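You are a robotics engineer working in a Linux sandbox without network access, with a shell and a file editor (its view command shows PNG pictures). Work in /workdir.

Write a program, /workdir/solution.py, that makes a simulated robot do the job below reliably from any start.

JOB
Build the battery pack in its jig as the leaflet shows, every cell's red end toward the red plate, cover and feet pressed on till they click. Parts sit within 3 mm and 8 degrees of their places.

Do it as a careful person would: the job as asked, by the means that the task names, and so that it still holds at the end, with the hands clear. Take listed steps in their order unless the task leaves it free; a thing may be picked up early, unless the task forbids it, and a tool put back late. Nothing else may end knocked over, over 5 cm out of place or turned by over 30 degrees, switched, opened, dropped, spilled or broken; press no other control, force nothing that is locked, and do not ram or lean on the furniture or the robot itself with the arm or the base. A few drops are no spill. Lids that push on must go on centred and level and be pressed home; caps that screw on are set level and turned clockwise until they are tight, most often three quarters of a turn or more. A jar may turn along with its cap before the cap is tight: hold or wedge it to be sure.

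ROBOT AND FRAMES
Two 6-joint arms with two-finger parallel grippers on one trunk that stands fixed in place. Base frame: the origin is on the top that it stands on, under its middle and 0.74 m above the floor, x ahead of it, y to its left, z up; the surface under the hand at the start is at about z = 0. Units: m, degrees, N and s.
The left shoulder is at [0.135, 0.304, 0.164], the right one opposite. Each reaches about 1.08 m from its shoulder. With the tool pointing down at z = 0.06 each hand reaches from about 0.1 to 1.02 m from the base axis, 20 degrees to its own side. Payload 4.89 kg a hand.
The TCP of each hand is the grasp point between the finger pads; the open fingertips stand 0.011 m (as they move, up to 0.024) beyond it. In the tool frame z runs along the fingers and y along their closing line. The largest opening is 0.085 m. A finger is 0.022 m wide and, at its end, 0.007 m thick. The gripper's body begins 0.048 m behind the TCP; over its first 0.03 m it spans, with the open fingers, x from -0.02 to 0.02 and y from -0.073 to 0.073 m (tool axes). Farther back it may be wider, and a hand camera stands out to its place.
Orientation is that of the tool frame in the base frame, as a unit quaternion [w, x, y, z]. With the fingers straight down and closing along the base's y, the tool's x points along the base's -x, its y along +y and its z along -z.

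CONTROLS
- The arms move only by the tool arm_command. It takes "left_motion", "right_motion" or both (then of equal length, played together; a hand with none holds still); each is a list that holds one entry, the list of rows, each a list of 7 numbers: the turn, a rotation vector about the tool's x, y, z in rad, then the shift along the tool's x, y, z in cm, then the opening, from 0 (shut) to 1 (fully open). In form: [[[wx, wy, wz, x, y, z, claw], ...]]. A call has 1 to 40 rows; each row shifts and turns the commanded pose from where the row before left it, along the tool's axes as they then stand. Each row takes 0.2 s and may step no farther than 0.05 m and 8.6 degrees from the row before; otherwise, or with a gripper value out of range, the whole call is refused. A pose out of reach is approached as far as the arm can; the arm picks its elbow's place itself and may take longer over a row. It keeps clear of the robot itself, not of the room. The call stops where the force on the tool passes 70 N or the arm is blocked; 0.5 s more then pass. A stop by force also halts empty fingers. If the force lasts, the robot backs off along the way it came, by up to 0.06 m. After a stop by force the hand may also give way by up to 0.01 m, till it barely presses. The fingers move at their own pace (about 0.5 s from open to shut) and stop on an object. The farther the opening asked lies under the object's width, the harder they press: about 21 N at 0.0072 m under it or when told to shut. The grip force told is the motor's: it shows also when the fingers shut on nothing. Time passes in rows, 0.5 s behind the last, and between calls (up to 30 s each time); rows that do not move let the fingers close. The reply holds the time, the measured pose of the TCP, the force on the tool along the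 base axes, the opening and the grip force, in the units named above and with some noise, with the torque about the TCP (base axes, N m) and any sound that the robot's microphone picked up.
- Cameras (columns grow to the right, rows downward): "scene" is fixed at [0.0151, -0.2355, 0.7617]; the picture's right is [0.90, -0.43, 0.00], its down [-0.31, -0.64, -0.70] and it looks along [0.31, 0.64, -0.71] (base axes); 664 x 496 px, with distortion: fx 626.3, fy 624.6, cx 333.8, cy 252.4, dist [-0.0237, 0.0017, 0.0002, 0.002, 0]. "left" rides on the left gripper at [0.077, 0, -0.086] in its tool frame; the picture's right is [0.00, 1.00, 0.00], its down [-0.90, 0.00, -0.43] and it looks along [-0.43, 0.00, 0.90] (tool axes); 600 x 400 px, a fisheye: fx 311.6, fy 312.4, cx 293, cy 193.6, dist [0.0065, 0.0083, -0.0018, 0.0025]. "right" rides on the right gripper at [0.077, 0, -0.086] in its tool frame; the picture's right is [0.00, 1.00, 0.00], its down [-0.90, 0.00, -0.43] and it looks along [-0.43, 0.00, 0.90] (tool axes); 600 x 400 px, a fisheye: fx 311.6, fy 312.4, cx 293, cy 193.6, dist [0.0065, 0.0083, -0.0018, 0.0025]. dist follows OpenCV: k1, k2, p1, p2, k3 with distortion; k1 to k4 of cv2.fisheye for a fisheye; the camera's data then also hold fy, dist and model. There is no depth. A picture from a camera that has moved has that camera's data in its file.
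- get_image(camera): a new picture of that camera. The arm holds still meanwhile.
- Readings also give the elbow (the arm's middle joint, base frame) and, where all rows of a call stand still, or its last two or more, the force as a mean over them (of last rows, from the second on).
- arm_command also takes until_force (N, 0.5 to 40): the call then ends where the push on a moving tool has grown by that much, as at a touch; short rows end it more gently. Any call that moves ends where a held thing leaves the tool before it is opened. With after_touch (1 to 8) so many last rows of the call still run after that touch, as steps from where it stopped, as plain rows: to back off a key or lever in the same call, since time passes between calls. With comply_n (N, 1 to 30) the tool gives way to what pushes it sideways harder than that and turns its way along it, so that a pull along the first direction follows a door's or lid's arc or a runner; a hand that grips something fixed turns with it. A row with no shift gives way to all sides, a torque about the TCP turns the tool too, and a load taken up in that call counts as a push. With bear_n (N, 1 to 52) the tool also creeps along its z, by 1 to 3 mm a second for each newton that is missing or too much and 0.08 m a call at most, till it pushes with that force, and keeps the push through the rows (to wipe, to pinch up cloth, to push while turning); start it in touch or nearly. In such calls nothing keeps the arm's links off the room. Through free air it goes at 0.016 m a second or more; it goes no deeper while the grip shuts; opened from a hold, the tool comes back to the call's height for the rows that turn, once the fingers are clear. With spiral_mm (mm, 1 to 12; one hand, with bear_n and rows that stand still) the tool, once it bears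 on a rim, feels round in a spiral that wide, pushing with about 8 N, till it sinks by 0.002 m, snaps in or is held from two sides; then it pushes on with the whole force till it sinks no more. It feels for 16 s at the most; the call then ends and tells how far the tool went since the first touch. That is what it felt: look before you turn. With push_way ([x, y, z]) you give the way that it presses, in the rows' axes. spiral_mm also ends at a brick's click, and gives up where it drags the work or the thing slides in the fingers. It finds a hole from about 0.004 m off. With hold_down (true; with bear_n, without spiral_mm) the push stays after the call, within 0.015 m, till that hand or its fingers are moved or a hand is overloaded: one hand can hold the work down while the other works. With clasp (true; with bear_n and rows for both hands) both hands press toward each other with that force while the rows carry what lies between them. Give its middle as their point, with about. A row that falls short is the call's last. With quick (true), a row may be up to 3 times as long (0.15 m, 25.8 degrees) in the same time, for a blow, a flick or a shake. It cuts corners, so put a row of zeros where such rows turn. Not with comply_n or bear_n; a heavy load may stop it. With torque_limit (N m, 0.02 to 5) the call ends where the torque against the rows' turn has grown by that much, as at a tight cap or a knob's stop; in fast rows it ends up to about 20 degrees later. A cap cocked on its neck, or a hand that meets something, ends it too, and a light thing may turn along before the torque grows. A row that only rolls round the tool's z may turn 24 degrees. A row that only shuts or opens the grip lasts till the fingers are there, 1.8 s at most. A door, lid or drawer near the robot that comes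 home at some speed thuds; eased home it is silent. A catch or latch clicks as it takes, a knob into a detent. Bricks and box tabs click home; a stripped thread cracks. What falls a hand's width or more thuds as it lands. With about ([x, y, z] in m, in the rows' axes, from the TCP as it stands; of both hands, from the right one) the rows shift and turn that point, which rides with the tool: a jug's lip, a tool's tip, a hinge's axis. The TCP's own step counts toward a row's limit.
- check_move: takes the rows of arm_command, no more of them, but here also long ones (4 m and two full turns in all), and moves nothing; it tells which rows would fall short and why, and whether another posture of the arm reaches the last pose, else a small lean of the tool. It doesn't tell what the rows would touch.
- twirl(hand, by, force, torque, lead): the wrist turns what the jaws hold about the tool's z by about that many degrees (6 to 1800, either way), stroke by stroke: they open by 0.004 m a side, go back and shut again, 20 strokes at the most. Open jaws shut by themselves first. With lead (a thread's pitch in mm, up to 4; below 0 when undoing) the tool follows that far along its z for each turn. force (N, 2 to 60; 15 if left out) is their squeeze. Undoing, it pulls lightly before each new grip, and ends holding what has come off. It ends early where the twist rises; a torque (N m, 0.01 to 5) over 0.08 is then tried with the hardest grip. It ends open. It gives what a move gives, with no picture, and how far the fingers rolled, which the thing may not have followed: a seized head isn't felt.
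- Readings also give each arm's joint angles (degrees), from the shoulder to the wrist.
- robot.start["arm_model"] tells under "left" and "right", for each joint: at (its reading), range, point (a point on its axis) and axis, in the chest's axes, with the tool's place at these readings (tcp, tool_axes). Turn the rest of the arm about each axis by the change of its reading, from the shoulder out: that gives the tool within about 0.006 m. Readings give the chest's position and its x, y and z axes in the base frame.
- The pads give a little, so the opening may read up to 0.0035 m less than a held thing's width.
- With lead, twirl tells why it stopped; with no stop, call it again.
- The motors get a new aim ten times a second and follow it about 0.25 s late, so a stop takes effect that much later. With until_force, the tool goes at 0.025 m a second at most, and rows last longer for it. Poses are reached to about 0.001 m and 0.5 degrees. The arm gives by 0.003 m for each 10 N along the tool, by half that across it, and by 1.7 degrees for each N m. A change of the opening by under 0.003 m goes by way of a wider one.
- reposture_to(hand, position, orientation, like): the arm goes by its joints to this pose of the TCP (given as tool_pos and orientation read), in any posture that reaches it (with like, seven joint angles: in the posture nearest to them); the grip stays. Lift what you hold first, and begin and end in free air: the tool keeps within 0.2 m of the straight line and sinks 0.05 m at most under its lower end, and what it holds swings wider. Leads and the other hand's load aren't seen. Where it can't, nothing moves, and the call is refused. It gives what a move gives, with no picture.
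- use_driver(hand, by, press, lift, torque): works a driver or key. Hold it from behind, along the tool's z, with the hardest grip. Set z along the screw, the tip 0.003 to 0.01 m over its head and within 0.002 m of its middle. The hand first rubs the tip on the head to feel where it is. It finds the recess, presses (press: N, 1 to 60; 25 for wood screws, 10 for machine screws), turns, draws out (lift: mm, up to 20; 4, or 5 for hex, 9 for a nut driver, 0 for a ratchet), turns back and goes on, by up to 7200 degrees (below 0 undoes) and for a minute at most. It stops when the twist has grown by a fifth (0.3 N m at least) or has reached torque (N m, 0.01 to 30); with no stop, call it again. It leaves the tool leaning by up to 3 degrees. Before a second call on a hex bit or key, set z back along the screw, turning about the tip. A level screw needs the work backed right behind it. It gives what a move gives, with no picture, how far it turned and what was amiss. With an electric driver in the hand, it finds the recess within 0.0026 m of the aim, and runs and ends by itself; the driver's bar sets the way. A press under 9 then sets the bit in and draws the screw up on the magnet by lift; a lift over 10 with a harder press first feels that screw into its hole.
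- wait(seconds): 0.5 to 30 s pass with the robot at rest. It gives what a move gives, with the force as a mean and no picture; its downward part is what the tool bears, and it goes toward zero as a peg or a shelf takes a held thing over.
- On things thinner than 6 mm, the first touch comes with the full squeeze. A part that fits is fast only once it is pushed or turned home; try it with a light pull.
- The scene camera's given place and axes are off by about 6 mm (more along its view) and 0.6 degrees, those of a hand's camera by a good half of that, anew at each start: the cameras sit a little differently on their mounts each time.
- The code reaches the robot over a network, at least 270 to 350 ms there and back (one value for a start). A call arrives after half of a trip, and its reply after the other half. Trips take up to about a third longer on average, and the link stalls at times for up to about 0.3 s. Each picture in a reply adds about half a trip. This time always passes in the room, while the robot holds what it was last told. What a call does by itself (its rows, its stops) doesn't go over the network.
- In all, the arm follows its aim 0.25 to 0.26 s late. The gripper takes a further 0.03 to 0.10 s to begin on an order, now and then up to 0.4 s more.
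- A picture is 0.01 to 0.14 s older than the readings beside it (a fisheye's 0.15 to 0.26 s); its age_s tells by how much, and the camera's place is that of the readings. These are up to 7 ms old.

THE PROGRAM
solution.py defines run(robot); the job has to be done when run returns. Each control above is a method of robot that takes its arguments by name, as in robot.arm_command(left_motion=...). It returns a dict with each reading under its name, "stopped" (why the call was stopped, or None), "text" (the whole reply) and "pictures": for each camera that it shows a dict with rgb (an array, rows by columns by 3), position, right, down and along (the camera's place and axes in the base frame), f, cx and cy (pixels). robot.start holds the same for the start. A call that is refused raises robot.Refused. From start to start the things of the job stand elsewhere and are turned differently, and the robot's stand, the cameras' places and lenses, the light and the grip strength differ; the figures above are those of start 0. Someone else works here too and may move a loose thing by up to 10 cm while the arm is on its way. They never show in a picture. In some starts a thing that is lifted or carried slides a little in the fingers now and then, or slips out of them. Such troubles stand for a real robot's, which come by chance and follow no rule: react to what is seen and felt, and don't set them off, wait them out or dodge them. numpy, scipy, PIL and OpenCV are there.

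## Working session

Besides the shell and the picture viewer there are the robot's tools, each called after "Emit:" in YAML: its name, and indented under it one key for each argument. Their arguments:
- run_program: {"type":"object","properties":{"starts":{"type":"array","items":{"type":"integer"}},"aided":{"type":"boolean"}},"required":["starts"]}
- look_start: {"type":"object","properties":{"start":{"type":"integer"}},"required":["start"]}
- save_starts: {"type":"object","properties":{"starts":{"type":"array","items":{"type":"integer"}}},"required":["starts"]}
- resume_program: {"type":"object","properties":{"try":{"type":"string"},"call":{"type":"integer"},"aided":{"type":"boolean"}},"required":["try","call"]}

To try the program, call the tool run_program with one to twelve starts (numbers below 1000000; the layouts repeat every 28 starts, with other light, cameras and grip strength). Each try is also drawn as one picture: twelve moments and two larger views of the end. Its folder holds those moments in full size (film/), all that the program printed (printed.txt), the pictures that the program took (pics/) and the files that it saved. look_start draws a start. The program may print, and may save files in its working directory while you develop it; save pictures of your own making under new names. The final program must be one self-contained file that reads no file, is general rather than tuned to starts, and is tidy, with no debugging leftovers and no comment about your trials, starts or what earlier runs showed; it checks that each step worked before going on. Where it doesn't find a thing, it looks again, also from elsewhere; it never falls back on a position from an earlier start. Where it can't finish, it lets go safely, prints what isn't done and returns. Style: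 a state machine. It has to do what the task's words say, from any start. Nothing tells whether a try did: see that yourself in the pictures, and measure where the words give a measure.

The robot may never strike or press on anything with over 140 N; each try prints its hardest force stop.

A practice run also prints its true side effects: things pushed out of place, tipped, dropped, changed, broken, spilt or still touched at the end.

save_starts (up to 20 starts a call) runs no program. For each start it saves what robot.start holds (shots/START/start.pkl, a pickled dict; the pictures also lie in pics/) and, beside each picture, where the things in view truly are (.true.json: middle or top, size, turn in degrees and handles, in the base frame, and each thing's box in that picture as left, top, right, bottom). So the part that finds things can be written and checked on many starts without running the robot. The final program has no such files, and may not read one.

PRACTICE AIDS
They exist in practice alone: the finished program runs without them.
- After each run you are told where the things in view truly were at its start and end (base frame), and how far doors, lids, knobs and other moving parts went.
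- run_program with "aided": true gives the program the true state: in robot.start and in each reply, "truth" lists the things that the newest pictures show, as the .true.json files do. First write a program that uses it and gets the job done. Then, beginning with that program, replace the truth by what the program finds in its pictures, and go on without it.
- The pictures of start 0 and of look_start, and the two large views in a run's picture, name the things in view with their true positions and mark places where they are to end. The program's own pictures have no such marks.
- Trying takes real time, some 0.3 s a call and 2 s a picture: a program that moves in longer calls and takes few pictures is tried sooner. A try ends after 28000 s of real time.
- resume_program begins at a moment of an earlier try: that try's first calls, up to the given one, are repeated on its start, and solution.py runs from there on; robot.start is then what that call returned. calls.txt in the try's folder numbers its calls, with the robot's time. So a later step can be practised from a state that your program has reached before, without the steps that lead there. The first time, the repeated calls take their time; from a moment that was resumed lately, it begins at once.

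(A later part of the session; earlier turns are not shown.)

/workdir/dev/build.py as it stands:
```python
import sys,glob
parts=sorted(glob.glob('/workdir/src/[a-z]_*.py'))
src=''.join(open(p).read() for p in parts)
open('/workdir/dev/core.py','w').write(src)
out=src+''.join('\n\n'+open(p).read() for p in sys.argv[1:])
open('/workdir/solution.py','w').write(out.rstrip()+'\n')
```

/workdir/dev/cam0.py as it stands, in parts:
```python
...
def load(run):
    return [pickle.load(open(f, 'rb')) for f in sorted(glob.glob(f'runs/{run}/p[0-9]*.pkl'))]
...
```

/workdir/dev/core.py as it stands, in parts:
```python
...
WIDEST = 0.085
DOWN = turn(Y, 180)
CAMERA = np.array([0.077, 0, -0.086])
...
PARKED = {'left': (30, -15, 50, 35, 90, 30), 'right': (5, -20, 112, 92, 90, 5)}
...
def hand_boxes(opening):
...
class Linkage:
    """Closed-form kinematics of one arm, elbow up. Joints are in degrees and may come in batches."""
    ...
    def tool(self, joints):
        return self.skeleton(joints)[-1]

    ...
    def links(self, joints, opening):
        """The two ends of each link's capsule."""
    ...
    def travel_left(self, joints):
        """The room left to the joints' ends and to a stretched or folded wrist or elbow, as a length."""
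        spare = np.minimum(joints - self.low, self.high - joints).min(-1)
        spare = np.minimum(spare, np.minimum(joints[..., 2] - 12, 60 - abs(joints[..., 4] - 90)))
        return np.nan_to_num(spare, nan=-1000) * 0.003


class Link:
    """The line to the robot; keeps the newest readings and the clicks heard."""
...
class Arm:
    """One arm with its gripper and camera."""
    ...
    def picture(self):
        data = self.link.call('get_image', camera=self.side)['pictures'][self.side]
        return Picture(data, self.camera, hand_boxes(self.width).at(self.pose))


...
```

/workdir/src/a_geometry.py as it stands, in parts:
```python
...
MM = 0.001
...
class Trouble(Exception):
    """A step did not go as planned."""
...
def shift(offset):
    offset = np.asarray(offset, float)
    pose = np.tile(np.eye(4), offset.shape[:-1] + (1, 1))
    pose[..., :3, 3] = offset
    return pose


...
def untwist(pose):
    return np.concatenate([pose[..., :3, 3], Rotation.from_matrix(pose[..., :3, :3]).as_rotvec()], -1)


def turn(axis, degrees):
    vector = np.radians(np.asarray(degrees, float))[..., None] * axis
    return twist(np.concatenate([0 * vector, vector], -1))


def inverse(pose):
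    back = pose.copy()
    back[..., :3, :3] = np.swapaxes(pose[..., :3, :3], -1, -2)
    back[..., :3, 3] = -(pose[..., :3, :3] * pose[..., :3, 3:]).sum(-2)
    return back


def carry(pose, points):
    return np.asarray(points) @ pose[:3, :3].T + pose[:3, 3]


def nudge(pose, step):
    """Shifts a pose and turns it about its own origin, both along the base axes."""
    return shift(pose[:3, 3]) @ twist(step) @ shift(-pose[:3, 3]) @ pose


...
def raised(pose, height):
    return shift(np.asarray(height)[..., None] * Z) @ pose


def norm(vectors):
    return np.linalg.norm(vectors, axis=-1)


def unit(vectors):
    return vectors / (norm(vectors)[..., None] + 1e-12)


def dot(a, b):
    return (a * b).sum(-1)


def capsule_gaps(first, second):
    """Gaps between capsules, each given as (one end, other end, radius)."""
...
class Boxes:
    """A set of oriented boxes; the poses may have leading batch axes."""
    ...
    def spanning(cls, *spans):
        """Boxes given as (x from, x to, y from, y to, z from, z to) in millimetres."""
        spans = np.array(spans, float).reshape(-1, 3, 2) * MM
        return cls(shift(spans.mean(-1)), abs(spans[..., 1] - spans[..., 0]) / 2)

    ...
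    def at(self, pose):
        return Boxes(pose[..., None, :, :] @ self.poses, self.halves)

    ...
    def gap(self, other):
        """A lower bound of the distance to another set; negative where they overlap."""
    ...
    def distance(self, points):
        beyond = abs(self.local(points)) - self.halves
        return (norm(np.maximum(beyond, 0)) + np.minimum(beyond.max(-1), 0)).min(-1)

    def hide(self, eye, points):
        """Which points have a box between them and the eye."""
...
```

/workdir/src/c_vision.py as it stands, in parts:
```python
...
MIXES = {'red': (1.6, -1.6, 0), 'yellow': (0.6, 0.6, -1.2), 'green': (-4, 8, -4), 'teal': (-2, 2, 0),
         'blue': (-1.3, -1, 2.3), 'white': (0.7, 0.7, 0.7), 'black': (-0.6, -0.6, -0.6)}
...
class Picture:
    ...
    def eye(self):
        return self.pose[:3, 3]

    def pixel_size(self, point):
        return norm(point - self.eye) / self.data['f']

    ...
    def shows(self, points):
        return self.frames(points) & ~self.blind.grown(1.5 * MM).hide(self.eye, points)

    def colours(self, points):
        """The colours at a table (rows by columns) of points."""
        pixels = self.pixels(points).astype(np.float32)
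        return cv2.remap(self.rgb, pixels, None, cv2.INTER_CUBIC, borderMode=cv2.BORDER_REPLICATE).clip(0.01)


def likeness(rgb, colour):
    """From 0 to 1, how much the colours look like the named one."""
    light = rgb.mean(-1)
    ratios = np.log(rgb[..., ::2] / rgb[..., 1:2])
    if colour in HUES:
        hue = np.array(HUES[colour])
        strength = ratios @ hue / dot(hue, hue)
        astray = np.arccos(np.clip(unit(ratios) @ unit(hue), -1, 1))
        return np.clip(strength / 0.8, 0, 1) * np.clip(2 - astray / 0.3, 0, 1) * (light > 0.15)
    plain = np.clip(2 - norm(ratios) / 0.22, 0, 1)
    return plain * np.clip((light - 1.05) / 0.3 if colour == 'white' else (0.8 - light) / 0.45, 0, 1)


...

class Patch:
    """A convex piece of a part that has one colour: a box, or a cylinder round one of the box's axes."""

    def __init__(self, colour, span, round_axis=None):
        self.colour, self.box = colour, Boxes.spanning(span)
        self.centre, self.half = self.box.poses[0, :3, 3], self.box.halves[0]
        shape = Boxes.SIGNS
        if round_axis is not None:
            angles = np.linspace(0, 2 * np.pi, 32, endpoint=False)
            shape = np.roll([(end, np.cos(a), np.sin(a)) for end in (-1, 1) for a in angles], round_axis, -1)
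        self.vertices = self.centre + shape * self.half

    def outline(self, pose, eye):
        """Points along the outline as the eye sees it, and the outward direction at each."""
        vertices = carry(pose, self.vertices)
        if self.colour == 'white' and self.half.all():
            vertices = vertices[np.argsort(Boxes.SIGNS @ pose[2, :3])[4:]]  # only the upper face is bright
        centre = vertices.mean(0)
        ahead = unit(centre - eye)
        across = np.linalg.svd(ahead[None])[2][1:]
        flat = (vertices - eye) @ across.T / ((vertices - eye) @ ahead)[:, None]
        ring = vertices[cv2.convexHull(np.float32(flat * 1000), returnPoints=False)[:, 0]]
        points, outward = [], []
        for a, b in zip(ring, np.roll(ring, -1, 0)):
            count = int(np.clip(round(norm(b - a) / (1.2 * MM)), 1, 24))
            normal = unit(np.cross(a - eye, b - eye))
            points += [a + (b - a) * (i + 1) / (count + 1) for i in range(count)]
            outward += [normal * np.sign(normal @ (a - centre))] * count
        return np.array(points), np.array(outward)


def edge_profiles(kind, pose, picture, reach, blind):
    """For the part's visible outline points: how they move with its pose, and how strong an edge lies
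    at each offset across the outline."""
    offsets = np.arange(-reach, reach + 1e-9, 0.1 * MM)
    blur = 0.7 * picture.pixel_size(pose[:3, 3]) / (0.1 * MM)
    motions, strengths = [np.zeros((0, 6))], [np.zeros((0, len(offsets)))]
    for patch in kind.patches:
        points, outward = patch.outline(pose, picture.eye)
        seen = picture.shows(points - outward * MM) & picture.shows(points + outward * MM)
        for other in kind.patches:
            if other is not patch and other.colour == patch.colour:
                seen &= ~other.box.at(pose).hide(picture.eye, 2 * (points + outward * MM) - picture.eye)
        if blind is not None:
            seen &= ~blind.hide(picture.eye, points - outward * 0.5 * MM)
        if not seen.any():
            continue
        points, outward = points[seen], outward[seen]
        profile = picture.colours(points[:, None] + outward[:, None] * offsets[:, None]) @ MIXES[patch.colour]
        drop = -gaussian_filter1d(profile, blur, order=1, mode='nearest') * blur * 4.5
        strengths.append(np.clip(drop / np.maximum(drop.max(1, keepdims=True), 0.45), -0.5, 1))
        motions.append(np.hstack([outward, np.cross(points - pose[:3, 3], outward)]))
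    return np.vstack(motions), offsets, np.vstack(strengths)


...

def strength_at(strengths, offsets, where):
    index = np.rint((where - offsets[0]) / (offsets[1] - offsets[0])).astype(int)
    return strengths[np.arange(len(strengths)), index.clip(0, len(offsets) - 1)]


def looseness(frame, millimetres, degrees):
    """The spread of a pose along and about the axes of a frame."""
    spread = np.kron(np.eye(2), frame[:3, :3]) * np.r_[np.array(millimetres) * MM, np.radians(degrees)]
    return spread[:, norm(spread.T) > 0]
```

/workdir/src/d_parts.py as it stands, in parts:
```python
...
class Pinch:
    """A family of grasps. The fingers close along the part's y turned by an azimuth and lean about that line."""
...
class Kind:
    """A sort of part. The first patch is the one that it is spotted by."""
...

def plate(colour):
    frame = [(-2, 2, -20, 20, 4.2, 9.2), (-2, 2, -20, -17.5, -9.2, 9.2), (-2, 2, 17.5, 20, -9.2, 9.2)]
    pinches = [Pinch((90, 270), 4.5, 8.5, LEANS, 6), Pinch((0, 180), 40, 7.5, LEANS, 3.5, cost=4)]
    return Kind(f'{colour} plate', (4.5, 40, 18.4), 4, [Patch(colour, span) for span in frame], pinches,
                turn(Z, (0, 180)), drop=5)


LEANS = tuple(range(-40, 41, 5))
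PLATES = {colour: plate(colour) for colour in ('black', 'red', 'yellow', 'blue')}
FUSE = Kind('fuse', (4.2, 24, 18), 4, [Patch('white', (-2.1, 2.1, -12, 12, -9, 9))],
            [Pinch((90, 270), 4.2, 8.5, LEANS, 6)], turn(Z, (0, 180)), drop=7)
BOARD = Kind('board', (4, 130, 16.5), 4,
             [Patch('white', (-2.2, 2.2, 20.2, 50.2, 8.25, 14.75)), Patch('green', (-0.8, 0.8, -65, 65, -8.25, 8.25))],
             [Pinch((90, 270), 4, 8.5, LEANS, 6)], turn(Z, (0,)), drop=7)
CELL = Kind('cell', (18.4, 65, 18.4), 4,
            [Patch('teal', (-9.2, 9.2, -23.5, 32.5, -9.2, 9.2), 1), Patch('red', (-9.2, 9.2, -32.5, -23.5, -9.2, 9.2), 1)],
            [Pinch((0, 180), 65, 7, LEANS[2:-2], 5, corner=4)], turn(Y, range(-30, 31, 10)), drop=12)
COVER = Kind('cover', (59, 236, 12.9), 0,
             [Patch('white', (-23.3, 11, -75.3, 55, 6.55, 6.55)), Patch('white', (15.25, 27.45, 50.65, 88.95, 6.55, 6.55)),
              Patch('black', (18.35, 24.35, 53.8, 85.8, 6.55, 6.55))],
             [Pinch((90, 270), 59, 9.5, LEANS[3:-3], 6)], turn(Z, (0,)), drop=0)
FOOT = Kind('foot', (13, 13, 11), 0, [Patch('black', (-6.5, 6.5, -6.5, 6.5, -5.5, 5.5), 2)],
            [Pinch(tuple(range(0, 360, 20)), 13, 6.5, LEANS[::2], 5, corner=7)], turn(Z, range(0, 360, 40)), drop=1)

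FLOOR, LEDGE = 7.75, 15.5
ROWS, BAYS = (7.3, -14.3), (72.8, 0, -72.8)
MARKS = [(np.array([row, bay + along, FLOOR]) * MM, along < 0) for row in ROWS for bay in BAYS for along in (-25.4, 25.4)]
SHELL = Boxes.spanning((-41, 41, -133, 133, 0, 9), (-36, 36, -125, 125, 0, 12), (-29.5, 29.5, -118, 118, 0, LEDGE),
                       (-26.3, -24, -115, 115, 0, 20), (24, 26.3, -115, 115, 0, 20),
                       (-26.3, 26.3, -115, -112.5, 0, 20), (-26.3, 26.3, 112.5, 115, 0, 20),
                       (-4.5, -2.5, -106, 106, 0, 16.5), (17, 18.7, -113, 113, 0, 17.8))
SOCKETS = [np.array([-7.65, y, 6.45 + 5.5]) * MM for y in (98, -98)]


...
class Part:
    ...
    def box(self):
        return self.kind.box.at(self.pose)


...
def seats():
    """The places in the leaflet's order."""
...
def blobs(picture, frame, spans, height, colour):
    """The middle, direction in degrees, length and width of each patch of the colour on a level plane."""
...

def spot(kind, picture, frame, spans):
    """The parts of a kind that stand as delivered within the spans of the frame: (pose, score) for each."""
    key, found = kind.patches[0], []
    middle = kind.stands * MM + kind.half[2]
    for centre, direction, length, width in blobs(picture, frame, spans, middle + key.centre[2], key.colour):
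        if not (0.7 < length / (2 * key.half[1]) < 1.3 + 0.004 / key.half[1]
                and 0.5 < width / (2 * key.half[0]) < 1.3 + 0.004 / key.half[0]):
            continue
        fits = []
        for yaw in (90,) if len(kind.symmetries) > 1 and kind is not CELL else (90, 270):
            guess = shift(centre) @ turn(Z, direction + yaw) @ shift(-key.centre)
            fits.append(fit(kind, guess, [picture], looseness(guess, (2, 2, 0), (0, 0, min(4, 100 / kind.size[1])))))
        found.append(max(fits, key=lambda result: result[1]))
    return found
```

View /workdir/view/a.png

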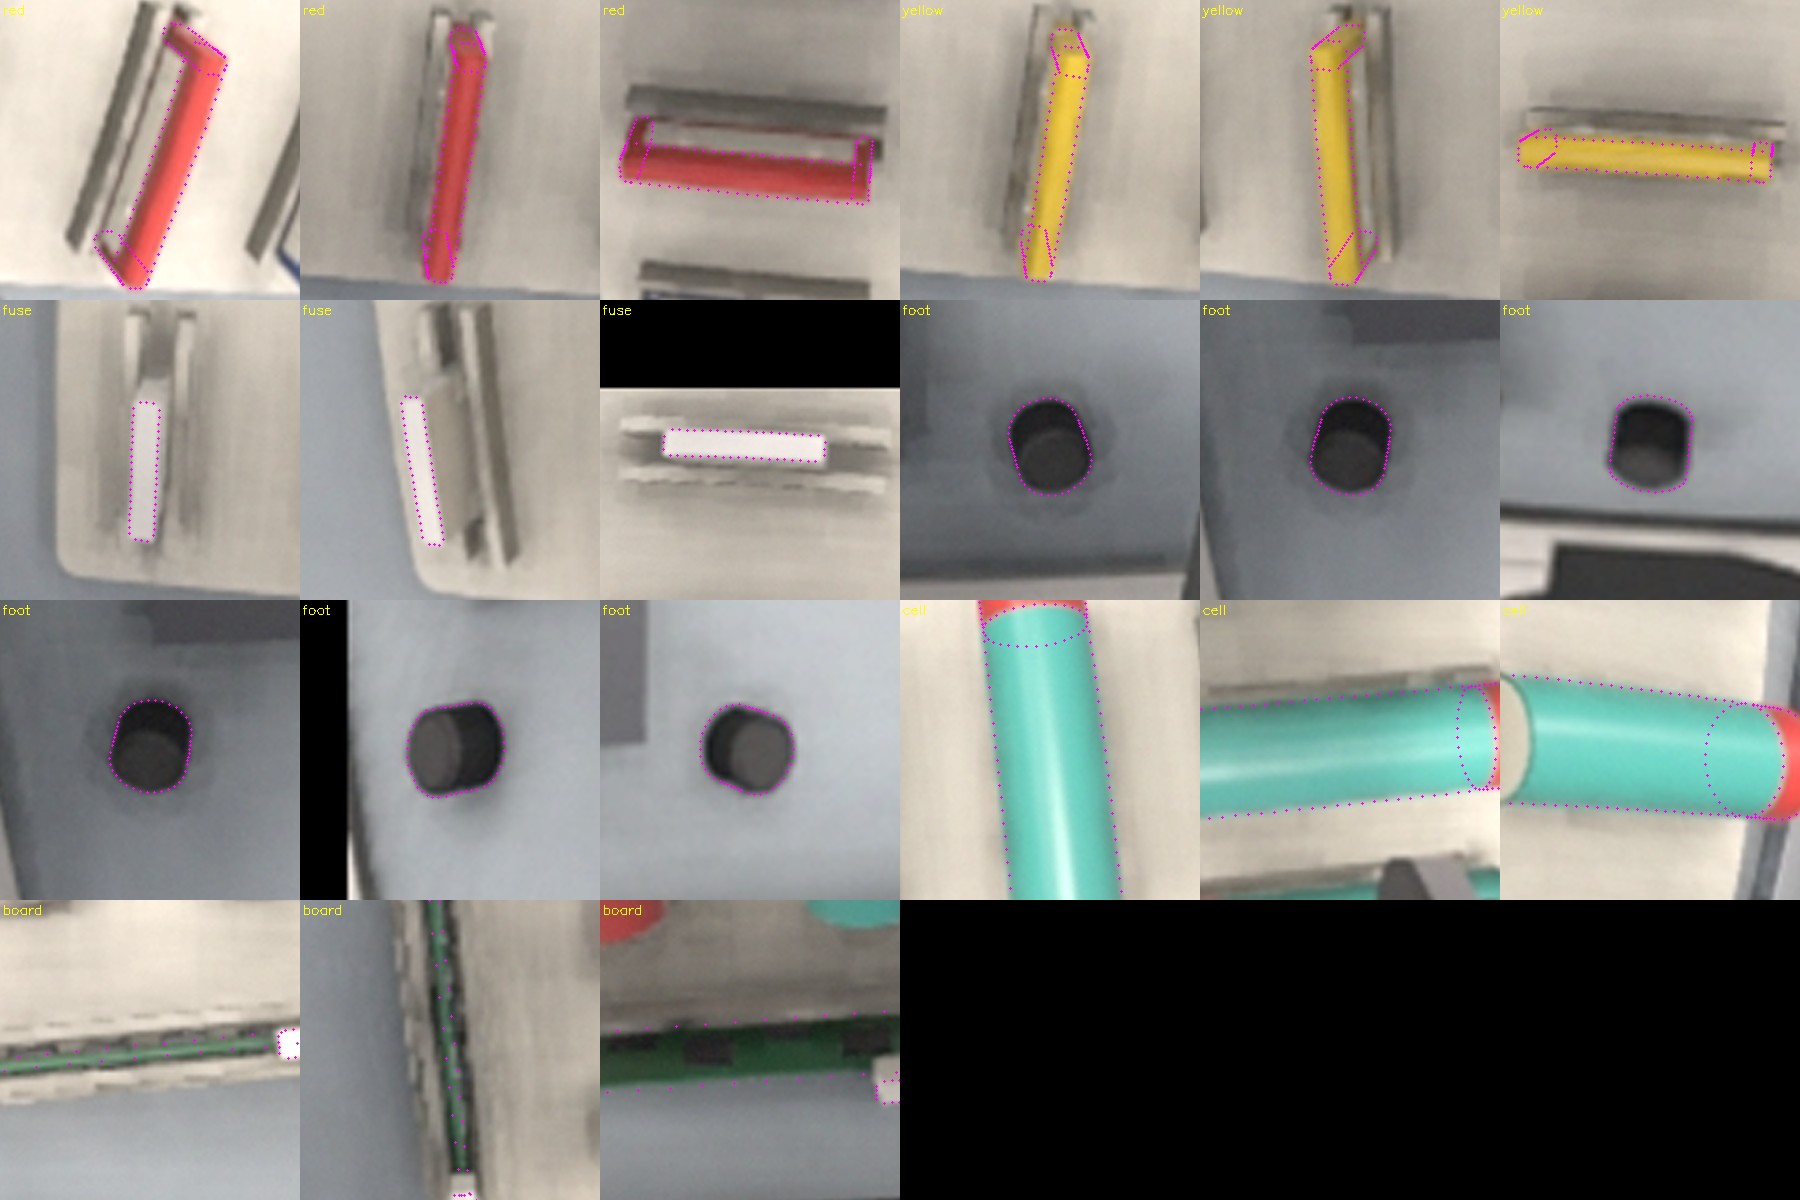

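```bash
cd /workdir/src; python3 - <<'E'
s=open('c_vision.py').read()
a=s.index('class Patch:'); b=s.index('def edge_profiles')
s=s[:a]+'''class Patch:
    """A piece of a part that has one colour: a box, an upright disc, or a sleeve round the part's y."""

    def __init__(self, colour, span, shape='box'):
        self.colour, self.shape, self.box = colour, shape, Boxes.spanning(span)
        self.centre, self.half = self.box.poses[0, :3, 3], self.box.halves[0]

    def border(self, eye):
        """The corners, in order, of the patch as seen from a point of the part's frame."""
        sight = unit(eye - self.centre)
        if self.shape == 'sleeve':
            angles = np.arctan2(sight[2], sight[0]) + np.linspace(-1.5, 1.5, 13)
            ring = [(np.cos(a), end, np.sin(a)) for end in (-1, 1) for a in angles[::end]]
            return self.centre + ring * self.half
        shape = Boxes.SIGNS
        if self.shape == 'disc':
            shape = np.array([(np.cos(a), np.sin(a), end) for end in (-1, 1) for a in np.arange(0, 6.2, 0.196)])
        elif self.shape == 'face':
            shape = shape[np.argsort(shape @ np.where(abs(sight) == abs(sight).max(), sight, 0))[4:]]
        rays = self.centre + shape * self.half - eye
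        flat = rays @ np.linalg.svd(sight[None])[2][1:].T / (rays @ sight)[:, None]
        return eye + rays[cv2.convexHull(np.float32(flat * 1000), returnPoints=False)[:, 0]]

    def outline(self, pose, eye):
        """Points along the border, and the outward direction at each."""
        ring = carry(pose, self.border(carry(inverse(pose), eye)))
        points, outward = [], []
        for a, b in zip(ring, np.roll(ring, -1, 0)):
            normal = np.cross(a - eye, b - eye)
            count = int(np.clip(round(norm(normal) / norm(a - eye) / (1.2 * MM)), 1, 24))
            points += [a + (b - a) * (i + 1) / (count + 1) for i in range(count)]
            outward += [unit(normal) * np.sign(normal @ (a - ring.mean(0)))] * count
        return np.array(points), np.array(outward)


'''+s[b:]
s=s.replace('''        if self.shape == 'disc':
            shape = np.array([(np.cos(a), np.sin(a), end) for end in (-1, 1) for a in np.arange(0, 6.2, 0.196)])
        elif self.shape == 'face':
            shape = shape[np.argsort(shape @ np.where(abs(sight) == abs(sight).max(), sight, 0))[4:]]
''','''        if self.shape == 'disc':
            shape = np.array([(np.cos(a), np.sin(a), end) for end in (-1, 1) for a in np.arange(0, 6.2, 0.196)])
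''')
a=s.index('def edge_profiles'); b=s.index('def strength_at')
s=s[:a]+'''def edge_profiles(kind, pose, picture, offsets, blind):
    """For each outline point of the part: how it moves with the pose, how strong an edge lies at each
    offset across the outline (none where it is out of sight), and whether it is in sight."""
    blur = 0.7 * picture.pixel_size(pose[:3, 3]) / (offsets[1] - offsets[0])
    for patch in kind.patches:
        points, outward = patch.outline(pose, picture.eye)
        for other in kind.patches:
            if other is not patch and other.colour == patch.colour:
                free = ~other.box.at(pose).hide(picture.eye, 2 * (points + outward * MM) - picture.eye)
                points, outward = points[free], outward[free]
        if not len(points):
            continue
        seen = picture.shows(points - outward * MM) & picture.shows(points + outward * MM)
        if blind is not None:
            seen &= ~blind.hide(picture.eye, points - outward * 0.5 * MM)
        profile = picture.colours(points[:, None] + outward[:, None] * offsets[:, None]) @ MIXES[patch.colour]
        drop = -gaussian_filter1d(profile, blur, order=1, mode='nearest') * blur * 4.5
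        strengths = np.clip(drop / np.maximum(drop.max(1, keepdims=True), 0.45), 0, 1) * seen[:, None]
        yield np.hstack([outward, np.cross(points - pose[:3, 3], outward)]), strengths, seen


@dataclass
class Match:
    """A fitted pose, the share of the outline that is in sight, and the share of that which was found."""
    pose: np.ndarray
    seen: float
    found: float


def fit(kind, start, pictures, spread, blind=None):
    """Moves the part's model onto the edges in the pictures.

    The columns of spread are the ways that the part may be off, one standard deviation each.
    """
    pose, total = start, np.zeros(spread.shape[1])
    pixel = min(picture.pixel_size(pose[:3, 3]) for picture in pictures)
    slack = 2 * np.hypot(norm(spread[:3]).max(), norm(spread[3:]).max() * kind.half.max())
    random = np.random.default_rng(0)
    for coarse in (True, False, False):
        reach = 4 * pixel + coarse * min(slack, 0.015)
        offsets = np.arange(-reach, reach, pixel / 4)
        profiles = [profile for picture in pictures for profile in edge_profiles(kind, pose, picture, offsets, blind)]
        motions, strengths, seen = map(np.concatenate, zip(*profiles))
        if seen.sum() < 10:
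            return Match(start, 0, 0)
        motions, strengths, step = motions[seen] @ spread, strengths[seen], 0 * total
        if coarse:
            scatter = np.eye(len(step))
            for blur in (10, 7, 5, 4, 3, 2):
                trials = random.multivariate_normal(step, scatter, 500)
                blurred = gaussian_filter1d(strengths, blur) * (1 + blur / 4)
                worth = strength_at(blurred, offsets, trials @ motions.T).mean(-1) - 0.003 * dot(trials, trials)
                best = trials[np.argsort(-worth)[:40]]
                step, scatter = best[:10].mean(0), np.cov(best.T) + 1e-3 * np.eye(len(step))
        for _ in range(6):
            expected = motions @ step
            near = strengths * np.exp(-((offsets - expected[:, None]) / (2.5 * pixel)) ** 2)
            peaks = np.clip(near - 0.7 * near.max(1, keepdims=True), 0, None) * strengths + 1e-9
            edges = peaks @ offsets / peaks.sum(1)
            weights = near.max(1) ** 2 / (1 + ((edges - expected) / pixel) ** 2) / pixel ** 2
            step = np.linalg.solve(motions.T * weights @ motions + np.eye(len(step)),
                                   motions.T * weights @ edges - total)
        total = total + step
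        pose = nudge(start, spread @ total)
    return Match(pose, seen.mean(), strength_at(strengths, offsets, motions @ step).mean())


def tint(kind, pose, picture):
    """From 0 to 1, how well the inside of the part's first patch has its colour."""
    patch = kind.patches[0]
    points, outward = patch.outline(pose, picture.eye)
    points = points - outward * np.clip(patch.half[0] * 0.8, 0, 4 * MM)
    points = points[picture.shows(points)]
    return likeness(picture.colours(points[None]), patch.colour).mean() if len(points) else 0.0


'''+s[b:]
s=s.replace("np.clip((light - 1.05) / 0.3 if colour == 'white' else (0.8 - light) / 0.45, 0, 1)","np.clip((light - 1.0) / 0.35 if colour == 'white' else (0.75 - light) / 0.45, 0, 1)")
open('c_vision.py','w').write(s)

s=open('d_parts.py').read()
a=s.index('def plate(colour)'); b=s.index('FLOOR, LEDGE')
s=s[:a]+'''def plate(colour):
    frame = [(-1.95, 1.95, -20, 20, 3, 8.3), (-1.95, 1.95, -20, -17.3, -7, 8.3), (-1.95, 1.95, 17.3, 20, -7, 8.3)]
    pinches = [Pinch((90, 270), 4.5, 9, LEANS, 6), Pinch((0, 180), 40, 8, LEANS, 3.5, cost=4)]
    return Kind(f'{colour} plate', (4.5, 40, 18.4), 4, [Patch(colour, span) for span in frame], pinches,
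                turn(Z, (0, 180)), drop=5)


LEANS = tuple(range(-40, 41, 5))
PLATES = {colour: plate(colour) for colour in ('black', 'red', 'yellow', 'blue')}
FUSE = Kind('fuse', (4.2, 24, 17.4), 4, [Patch('white', (-2.05, 2.05, -12.05, 12.05, 8.6, 8.6))],
            [Pinch((90, 270), 4.2, 8.5, LEANS, 6)], turn(Z, (0, 180)), drop=7)
BOARD = Kind('board', (4, 130, 16.5), 4,
             [Patch('white', (-2.15, 2.15, 19.7, 49.6, 14, 14)), Patch('green', (-0.6, 0.6, -65, 65, -4, 8.25))],
             [Pinch((90, 270), 4, 8.5, LEANS, 6)], turn(Z, (0,)), drop=7)
CELL = Kind('cell', (18.4, 65, 18.4), 4,
            [Patch('teal', (-8.9, 8.9, -22.7, 32, -8.9, 8.9), 'sleeve'),
             Patch('red', (-8.9, 8.9, -32, -22.7, -8.9, 8.9), 'sleeve')],
            [Pinch((0, 180), 65, 7, LEANS[2:-2], 5, corner=4)], turn(Y, range(-30, 31, 10)), drop=12)
COVER = Kind('cover', (59, 236, 12.9), 0,
             [Patch('white', (-23.3, 11, -75.3, 55, 6.55, 6.55)), Patch('black', (18.35, 24.35, 53.8, 85.8, 6.55, 6.55)),
              Patch('white', (15.25, 27.45, 50.65, 88.95, 6.55, 6.55))],
             [Pinch((90, 270), 59, 9.5, LEANS[3:-3], 6)], turn(Z, (0,)), drop=0)
FOOT = Kind('foot', (13, 13, 9.5), 0, [Patch('black', (-6.35, 6.35, -6.35, 6.35, -4.75, 4.1), 'disc')],
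            [Pinch(tuple(range(0, 360, 20)), 13, 5.5, LEANS[::2], 5, corner=7)], turn(Z, range(0, 360, 40)), drop=1)

'''+s[b:]
s=s.replace("SOCKETS = [np.array([-7.65, y, 6.45 + 5.5]) * MM for y in (98, -98)]\n","")
a=s.index('def spot(kind')
s=s[:a]+'''def spot(kind, picture, frame, spans):
    """The parts of a kind that stand as delivered within the spans of the frame: (score, pose) for each."""
    key = kind.patches[0]
    height = kind.stands * MM + kind.half[2] + key.centre[2]
    for centre, direction, length, width in blobs(picture, frame, spans, height, key.colour):
        if not (0.7 < length / (2 * key.half[1]) < 1.3 + 0.004 / key.half[1]
                and 0.5 < width / (2 * key.half[0]) < 1.3 + 0.004 / key.half[0]):
            continue
        for yaw in (90, 270) if key.centre[1] else (90,):
            guess = shift(centre) @ turn(Z, direction + yaw) @ shift(-key.centre)
            match = fit(kind, guess, [picture], looseness(guess, (2, 2, 0), (0, 0, min(4, 200 / kind.size[1]))))
            yield match.seen * match.found * tint(kind, match.pose, picture), match.pose


'''
open('d_parts.py','w').write(s)
E
cat > e_planner.py <<'E'
# ---------------------------------------------------------------- planning

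CLEAR_HEIGHT = 0.045
HOVER = 0.04
ROOM = (Boxes.spanning((-900, 900, 331, 600, -100, 1500))
        + Boxes.spanning((0, 100, -900, 300, 0, 283)).at(shift([0.286, 0, 0]) @ turn(Y, 19.3)))
BOUNDS = Boxes.spanning((-900, -450, -1500, 1500, -100, 1500), (-900, 1500, -1500, -750, -100, 1500))


@dataclass
class Transfer:
    """One way to take a part to its seat: grip is the tool's pose in the part's frame."""
    arm: Arm
    part: Part
    pinch: Pinch
    grip: np.ndarray
    target: np.ndarray
    drop: float
    cost: float


class Planner:
    """Keeps the arms clear of each other, of themselves, of the wall and of the leaflet."""

    def __init__(self, arms):
        self.arms = arms
        leftmost = max(np.max(arm.linkage.links(arm.joints, WIDEST), (0, 1))[1] for arm in arms)
        self.room = BOUNDS + Boxes.spanning((-900, 900, leftmost / MM + 80, 1500, -100, 1500),
                                            (520, 900, -900, 900, -100, 270))

    def furnish(self, jig):
        self.room = BOUNDS + ROOM.at(jig)

    def other(self, arm):
        return self.arms[1 - self.arms.index(arm)]

    def margin(self, arm, joints, opening, other_parked=True):
        """The least room left anywhere, in metres, with the arm at these joints."""
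        linkage, guards, other = arm.linkage, Linkage.GUARDS, self.other(arm)
        spare = linkage.travel_left(joints)
        valid = spare > 0
        a, b = linkage.links(joints[valid], opening)
        i, j = Linkage.OWN_PAIRS
        own = capsule_gaps((a[:, i], b[:, i], guards[i]), (a[:, j], b[:, j], guards[j])).min(-1)
        theirs = other.linkage.links(PARKED[other.side] if other_parked else other.joints, WIDEST)
        between = capsule_gaps((a[:, 2:, None], b[:, 2:, None], guards[2:, None]), (*theirs, guards)).min((-1, -2))
        points = a[:, 2:, None] + (b - a)[:, 2:, None] * np.linspace(0, 1, 4)[:, None]
        room = (self.room.distance(points).min(-1) - Linkage.RADII[2:]).min(-1) - 0.004
        bench = (np.minimum(a, b)[:, 2:11, 2] - Linkage.RADII[2:11]).min(-1) - 0.03
        spare[valid] = np.min([spare[valid], own, between, room, bench], 0)
        return spare

    def margin_at(self, arm, poses, opening):
        return self.margin(arm, arm.linkage.joints(poses), opening)

    def route(self, arm, goal):
        """Tool poses, a row apart, along a free way through joint space to the goal joints."""
        start = arm.linkage.joints(arm.aim)
        start = arm.joints if np.isnan(start).any() else start
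        opening = max(arm.opening, arm.width)
        body = hand_boxes(opening)
        corners = (body if arm.load is None else body + arm.load).corners()

        def rooms(joints):
            points = corners @ np.swapaxes(arm.linkage.tool(joints)[:, :3], 1, 2)[:, :3] \
                + arm.linkage.tool(joints)[:, None, :3, 3]
            return np.stack([self.margin(arm, joints, opening, other_parked=False),
                             points[..., 2].min(-1) - CLEAR_HEIGHT + 0.02, self.room.distance(points).min(-1)], -1)

        ends = np.array([start, goal])
        allowed = rooms(ends) - 0.003

        def free(a, b):
            joints = np.linspace(a, b, int(abs(b - a).max() / 3) + 3)
            away = abs(joints[:, None] - ends).max(-1)[..., None] * 0.0003
            return (rooms(joints) >= np.minimum((allowed + away).min(1), 0.012)).all()

        for stops in self.detours(arm, start, goal):
            stops = [start, *stops, goal]
            if all(free(a, b) for a, b in zip(stops, stops[1:])):
                return [pose for a, b in zip(stops, stops[1:]) for pose in self.steps(arm, a, b)]
        raise Trouble(f'no free way for the {arm.side} arm')

    def detours(self, arm, start, goal):
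        """Lists of joint poses to pass on the way, the shortest first."""
        yield []
        linkage, random = arm.linkage, np.random.default_rng(0)
        ends = linkage.tool(np.array([start, goal]))
        for height in (0.03, 0.08, 0.15):
            above = linkage.joints(raised(ends, height))
            if not np.isnan(above).any():
                yield list(above)
        blend = random.uniform(0, 1, (600, 2, 6))
        stops = start + (goal - start) * np.sort(blend, 1)
        stops += random.normal(size=blend.shape) * (12, 12, 18, 15, 12, 10) * random.uniform(0.2, 2, (600, 1, 1))
        stops[::2, 1] = stops[::2, 0]
        stops = stops[(self.margin(arm, stops, WIDEST, other_parked=False) > 0.012).all(-1)]
        length = norm(stops[:, 0] - start) + norm(stops[:, 1] - stops[:, 0]) + norm(goal - stops[:, 1])
        yield from stops[np.argsort(length)[:120]]

    @staticmethod
    def steps(arm, start, goal):
        for count in range(1, 400):
            poses = arm.linkage.tool(np.linspace(start, goal, count + 1))
            moves = untwist(inverse(poses[:-1]) @ poses[1:])
            if norm(moves[:, :3]).max() < 0.04 and norm(moves[:, 3:]).max() < np.radians(7.5):
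                return list(poses[1:])
        raise Trouble('the way is too long')

    def viewpoints(self, arm, target, distance):
        """Tool poses that put the target before the camera and clear of the fingers, the handiest first."""
        yaw, pitch, roll = np.array(list(product(range(0, 360, 15), (-25, -12, 0, 12, 25), (-25, -12, 0, 12, 25)))).T
        poses = shift(target) @ turn(Z, yaw) @ turn(Y, -pitch) @ turn(X, roll) @ DOWN
        sight = np.array([-np.sin(0.3), 0, np.cos(0.3)])
        poses = poses @ shift(-sight * distance - CAMERA)
        joints = arm.linkage.joints(poses)
        fine = self.margin(arm, joints, WIDEST) > 0.015
        fine &= hand_boxes(WIDEST).at(poses).corners()[..., 2].min(-1) > CLEAR_HEIGHT
        slant = np.degrees(np.arccos(-poses[:, 2, :3] @ sight))
        cost = slant / 10 + abs(joints - arm.joints).max(-1) / 60
        return poses[fine][np.argsort(cost[fine])]

    def transfers(self, arm, part, targets, things):
        """The ways for the arm to take the part to one of the targets without touching things, best first."""
        kind, found = part.kind, []
        for pinch in kind.pinches:
            grips, costs = pinch.grips(kind.half[2])
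            opening = (pinch.width + 2 * pinch.gap) * MM
            picks = part.pose @ grips
            lift = max(CLEAR_HEIGHT + kind.half[2] - part.pose[2, 3], 0.02)
            stages = np.stack([picks, picks @ shift(-HOVER * Z), raised(picks, lift)])
            room = self.margin_at(arm, stages, opening).min(0)
            fine = room > -0.004
            fine[fine] = hand_boxes(opening).at(picks[fine]).gap(things) > MM
            grips, costs, room, picks = grips[fine], costs[fine], room[fine], picks[fine]
            places = targets[:, None] @ grips
            lift = CLEAR_HEIGHT + kind.half[2] - targets[0, 2, 3]
            room = np.minimum(room, self.margin_at(arm, np.stack([places, raised(places, lift)]), opening).min(0))
            swing = abs(arm.linkage.joints(places) - arm.linkage.joints(picks)).max(-1)
            slant = np.degrees(np.arccos(np.clip(-places[..., 2, 2], -1, 1)))
            costs = costs + (slant / 25) ** 2 + swing / 300 + (np.clip(0.025 - room, 0, None) / 0.01) ** 2
            costs[~(room > -0.004)] = np.inf
            opened = hand_boxes((pinch.width + 4) * MM) + hand_boxes(pinch.width * MM)
            for t, g in np.column_stack(np.unravel_index(np.argsort(costs, None)[:40], costs.shape)):
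                drops = np.arange(0, kind.drop + 0.1, 0.5) * MM
                fits = opened.at(raised(places[t, g], drops)).gap(things) > 0.7 * MM
                if np.isfinite(costs[t, g]) and fits.any():
                    drop = drops[fits.argmax()]
                    found.append(Transfer(arm, part, pinch, grips[g], targets[t], drop, costs[t, g] + drop / (4 * MM)))
        return sorted(found, key=lambda transfer: transfer.cost)


E
cd /workdir; python3 dev/build.py; cat > dev/fake.py <<'E'
from vis import *
class FakeRobot:
    Refused=ValueError
    def __init__(s,n): s.start=pickle.load(open(f'/workdir/shots/{n}/start.pkl','rb'))
def truth(n):
    T={}
    for f in glob.glob(f'/workdir/shots/{n}/pics/*.true.json'):
        for t in json.load(open(f))['things']: T[(t['name'],tuple(t['centre']))]=t
    return list(T.values())
def part_of(t):
    n=t['name']; y=t['yaw']
    if 'contact plate' in n: k=PLATES[n.split()[0]]
    elif 'thermal fuse' in n: k=FUSE; y+=90
    elif 'protection' in n: k=BOARD; y+=90
    elif 'lithium cell' in n: k=CELL; y+=90
    elif n=='pack cover': k=COVER; y+=90
    elif n=='pack foot': k=FOOT
    else: return None
    return Part(k,shift([*t['centre'][:2],k.stands*MM+k.half[2]])@turn(Z,y))
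def world(n):
    return shift([0.2396,0.42 if n%28 in(12,15,16,20,22) else 0.22,0]),[p for p in map(part_of,truth(n)) if p]
def describe(t):
    pk=t.part.pose@t.grip; pl=t.target@t.grip
    return f"{t.arm.side[0]}{'E' if t.pinch.cost else ''}{np.degrees(np.arccos(-pk[2,2].clip(-1,1))):.0f}/{np.degrees(np.arccos(-pl[2,2].clip(-1,1))):.0f}d{t.drop*1000:.0f}c{t.cost:.0f}"
E
cat > dev/u4.py <<'E'
from fake import *
for n in map(int,sys.argv[1:]) if sys.argv[1:] else range(28):
    L=Link(FakeRobot(n)); arms=[Arm(L,'left'),Arm(L,'right')]; P=Planner(arms); J,parts=world(n); P.furnish(J); o=[]; t0=time.time()
    for seat in seats():
        c=[]
        for p in [p for p in parts if p.kind is seat.kind and not hasattr(p,'done')][:2]:
            th=SHELL.at(J)
            for q in parts:
                if q is not p: th=th+q.box
            for a in arms: c+=P.transfers(a,p,J@seat.pose@p.kind.symmetries,th)[:1]
        if not c: o.append(seat.name+':NONE'); continue
        t=min(c,key=lambda t:t.cost); t.part.done=1; t.part.pose=J@seat.pose; o.append(describe(t))
    print(n,*o,f'{time.time()-t0:.0f}s',flush=True)
E
python3 dev/u4.py
```

```text
0 r0/0d4c1 r0/0d4c1 r5/5d0c0 rE10/10d4c6 board:NONE r0/0d5c1 r0/0d8c2 l0/0d8c2 l0/0d8c2 r0/0d8c2 r0/0d8c2 l0/0d8c2 r5/5d0c6 r0/0d0c2 r30/30d0c9 6s
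1 r0/0d4c1 r0/0d4c1 r5/5d0c0 r5/5d0c0 board:NONE r0/0d5c1 r0/0d8c2 r0/0d8c2 l0/0d8c2 r0/0d8c2 r0/0d8c2 l0/0d8c2 r0/0d0c6 r0/0d0c0 r30/30d0c4 8s
2 r0/0d4c1 r0/0d4c1 r5/5d0c0 r5/5d0c0 board:NONE r0/0d5c1 r0/0d8c2 l0/0d8c2 l0/0d8c2 r0/0d8c2 r0/0d8c2 l0/0d8c2 r0/0d0c6 r0/0d0c0 r0/0d0c0 8s
3 r10/10d5c2 r0/0d4c1 r15/15d1c1 r5/5d0c0 board:NONE r20/20d7c5 r0/0d8c2 l0/0d8c2 l0/0d8c2 r0/0d8c2 r0/0d8c2 l0/0d8c2 r0/0d0c7 r10/10d0c2 r30/30d0c5 7s
4 r0/0d4c1 r0/0d4c1 r5/5d0c0 r5/5d0c0 board:NONE r0/0d5c1 r0/0d8c2 r0/0d8c2 l0/0d8c2 r0/0d8c2 r0/0d8c2 l0/0d8c2 r0/0d0c7 r20/20d0c3 r20/20d0c4 8s
5 r5/5d5c1 r0/0d4c1 r10/10d0c1 r5/5d0c0 board:NONE r20/20d7c4 r0/0d8c2 l0/0d8c2 l0/0d8c2 r0/0d8c2 r0/0d8c2 l0/0d8c2 r0/0d0c4 r10/10d0c1 r20/20d0c2 8s
6 r5/5d5c1 r5/5d5c2 r5/5d0c0 r10/10d0c1 board:NONE r5/5d5c2 r0/0d8c2 l0/0d8c2 l0/0d8c2 r0/0d8c2 r0/0d8c2 l0/0d8c2 r0/0d0c6 r0/0d0c0 r10/10d0c1 7s
7 r5/5d5c2 r0/0d4c1 r5/5d0c0 r5/5d0c0 board:NONE r10/10d6c2 r0/0d8c2 l0/0d8c2 l0/0d8c2 r0/0d8c2 r0/0d8c2 l0/0d8c2 r0/0d0c0 r10/10d0c1 r30/30d0c4 7s
8 r0/0d4c1 r10/10d5c3 r5/5d0c0 r30/30d3c11 board:NONE r10/10d6c2 r0/0d8c2 l0/0d8c2 l0/0d8c2 r0/0d8c2 r0/0d8c2 l0/0d8c2 r5/5d0c2 r0/0d0c0 r20/20d0c2 7s
9 r10/10d5c2 r5/5d5c2 r15/15d1c1 r5/5d0c0 board:NONE r20/20d7c4 r0/0d8c2 l0/0d8c2 l0/0d8c2 r0/0d8c2 r0/0d8c2 l0/0d8c2 r0/0d0c6 r0/0d0c0 r20/20d0c3 7s
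10 r10/10d5c2 r0/0d4c1 r15/15d1c1 r5/5d0c0 board:NONE fuse:NONE r0/0d8c2 l0/0d8c2 l0/0d8c2 r0/0d8c2 r0/0d8c2 l0/0d8c2 r0/0d0c5 r10/10d0c5 l30/30d0c11 7s
11 r0/0d4c1 r0/0d4c1 r5/5d0c0 r5/5d0c0 board:NONE r0/0d5c1 r0/0d8c2 l0/0d8c2 l0/0d8c2 r0/0d8c2 r0/0d8c2 l0/0d8c2 r0/0d0c3 r10/10d0c1 r20/20d0c2 8s
12 l10/10d5c3 l10/10d5c7 l15/15d1c2 l10/10d0c9 board:NONE l20/20d7c5 l5/15d10c3 r0/0d8c2 r0/0d8c2 l10/20d10c4 r0/0d8c3 r5/5d8c3 r10/10d0c6 l10/10d0c1 l10/10d0c2 6s
13 r0/0d4c1 r0/0d4c1 r5/5d0c0 r5/5d0c0 board:NONE r5/5d5c2 r0/0d8c2 l0/0d8c2 l0/0d8c2 r0/0d8c2 r0/0d8c2 l0/0d8c2 r0/0d0c4 r20/20d0c4 r30/30d0c5 7s
14 r0/0d4c1 r0/0d4c4 r5/5d0c0 blue plate:NONE r0/0d6c1 r0/0d5c1 r0/0d8c2 r0/0d8c2 l0/0d8c2 r0/0d8c2 r0/0d8c2 l0/0d8c2 r5/5d0c4 r0/0d0c0 r20/20d0c7 7s
15 l10/10d5c3 l10/10d5c6 l15/15d1c2 blue plate:NONE r5/5d6c2 l20/20d7c5 l5/15d10c3 r10/0d8c2 r0/0d8c2 l10/20d10c4 r0/0d8c3 r20/0d7c3 r5/5d0c3 l10/10d0c1 l10/10d0c1 6s
16 l10/10d5c3 l10/10d5c6 l15/15d1c4 l10/10d0c8 board:NONE l20/20d7c7 l5/15d10c3 r0/0d8c2 r0/0d8c2 l10/20d10c4 r0/0d8c3 r5/5d8c3 cover:NONE l10/10d0c1 l20/20d0c3 6s
17 r5/5d5c1 r0/0d4c1 r15/15d1c1 r5/5d0c0 board:NONE fuse:NONE r0/0d8c2 l0/0d8c2 l0/0d8c2 r0/0d8c2 r0/0d8c2 l0/0d8c2 r0/0d0c6 r0/0d0c0 r10/10d0c3 8s
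18 r5/5d5c1 r5/5d5c1 r5/5d0c0 r5/5d0c0 board:NONE r5/5d5c2 r0/0d8c2 r0/0d8c2 l0/0d8c2 r0/0d8c2 r0/0d8c2 l0/0d8c2 r0/0d0c6 r0/0d0c0 l0/0d0c2 8s
19 r0/0d4c1 rE5/5d3c5 r5/5d0c0 rE15/15d5c15 board:NONE r0/0d5c1 r0/0d8c2 l0/0d8c2 l0/0d8c2 r0/0d8c2 r0/0d8c2 l0/0d8c2 r0/0d0c6 r30/30d0c4 l30/30d0c7 7s
20 l10/10d5c3 l10/10d5c7 l15/15d1c2 blue plate:NONE r5/5d6c2 l20/20d7c5 l5/15d10c3 r10/0d8c2 r0/0d8c2 l10/20d10c4 r0/0d8c3 r15/5d8c3 r10/10d0c6 l10/10d0c1 l10/10d0c1 6s
21 r0/0d4c1 r0/0d4c1 r10/10d0c1 r5/5d0c0 board:NONE r15/15d6c3 r0/0d8c2 r0/0d8c2 l0/0d8c2 r0/0d8c2 r0/0d8c2 l0/0d8c2 r0/0d0c6 r10/10d0c1 r20/20d0c2 7s
22 l10/10d5c3 l10/10d5c6 l15/15d1c2 blue plate:NONE r0/0d6c1 l20/20d7c5 l5/15d10c3 r0/0d8c2 r0/0d8c2 l10/20d10c4 r0/0d8c3 r5/5d8c3 r10/10d0c6 l10/10d0c1 l20/20d0c5 6s
23 r0/0d4c1 r0/0d4c1 r5/5d0c0 r5/5d0c0 board:NONE r10/10d6c2 r0/0d8c2 l0/0d8c2 l0/0d8c2 r0/0d8c2 r0/0d8c2 l0/0d8c2 r5/5d0c7 r30/30d0c4 r20/20d0c7 7s
24 r0/0d4c1 r5/5d5c2 r5/5d0c0 rE15/15d5c8 board:NONE r15/15d6c3 r0/0d8c2 r0/0d8c2 l0/0d8c2 r0/0d8c2 r0/0d8c2 l0/0d8c2 r0/0d0c2 r0/0d0c0 r10/10d0c1 7s
25 r5/5d5c2 r5/5d5c2 r10/10d0c1 r5/5d0c0 board:NONE r10/10d6c2 r0/0d8c2 r0/0d8c2 l0/0d8c2 r0/0d8c2 r0/0d8c2 l0/0d8c2 r0/0d0c5 r0/0d0c0 l10/10d0c8 7s
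26 r5/5d5c1 r5/5d5c2 r5/5d0c0 r5/5d0c0 board:NONE r5/5d5c2 r0/0d8c2 l0/0d8c2 l0/0d8c2 r0/0d8c2 r0/0d8c2 l0/0d8c2 r0/0d0c3 r0/0d0c0 r10/10d0c4 7s
27 r0/0d4c1 r0/0d4c1 r5/5d0c0 r5/5d0c0 board:NONE r5/5d5c2 r0/0d8c2 l0/0d8c2 l0/0d8c2 r0/0d8c2 r0/0d8c2 l0/0d8c2 r0/0d0c3 r10/10d0c1 r30/30d0c4 7s
```

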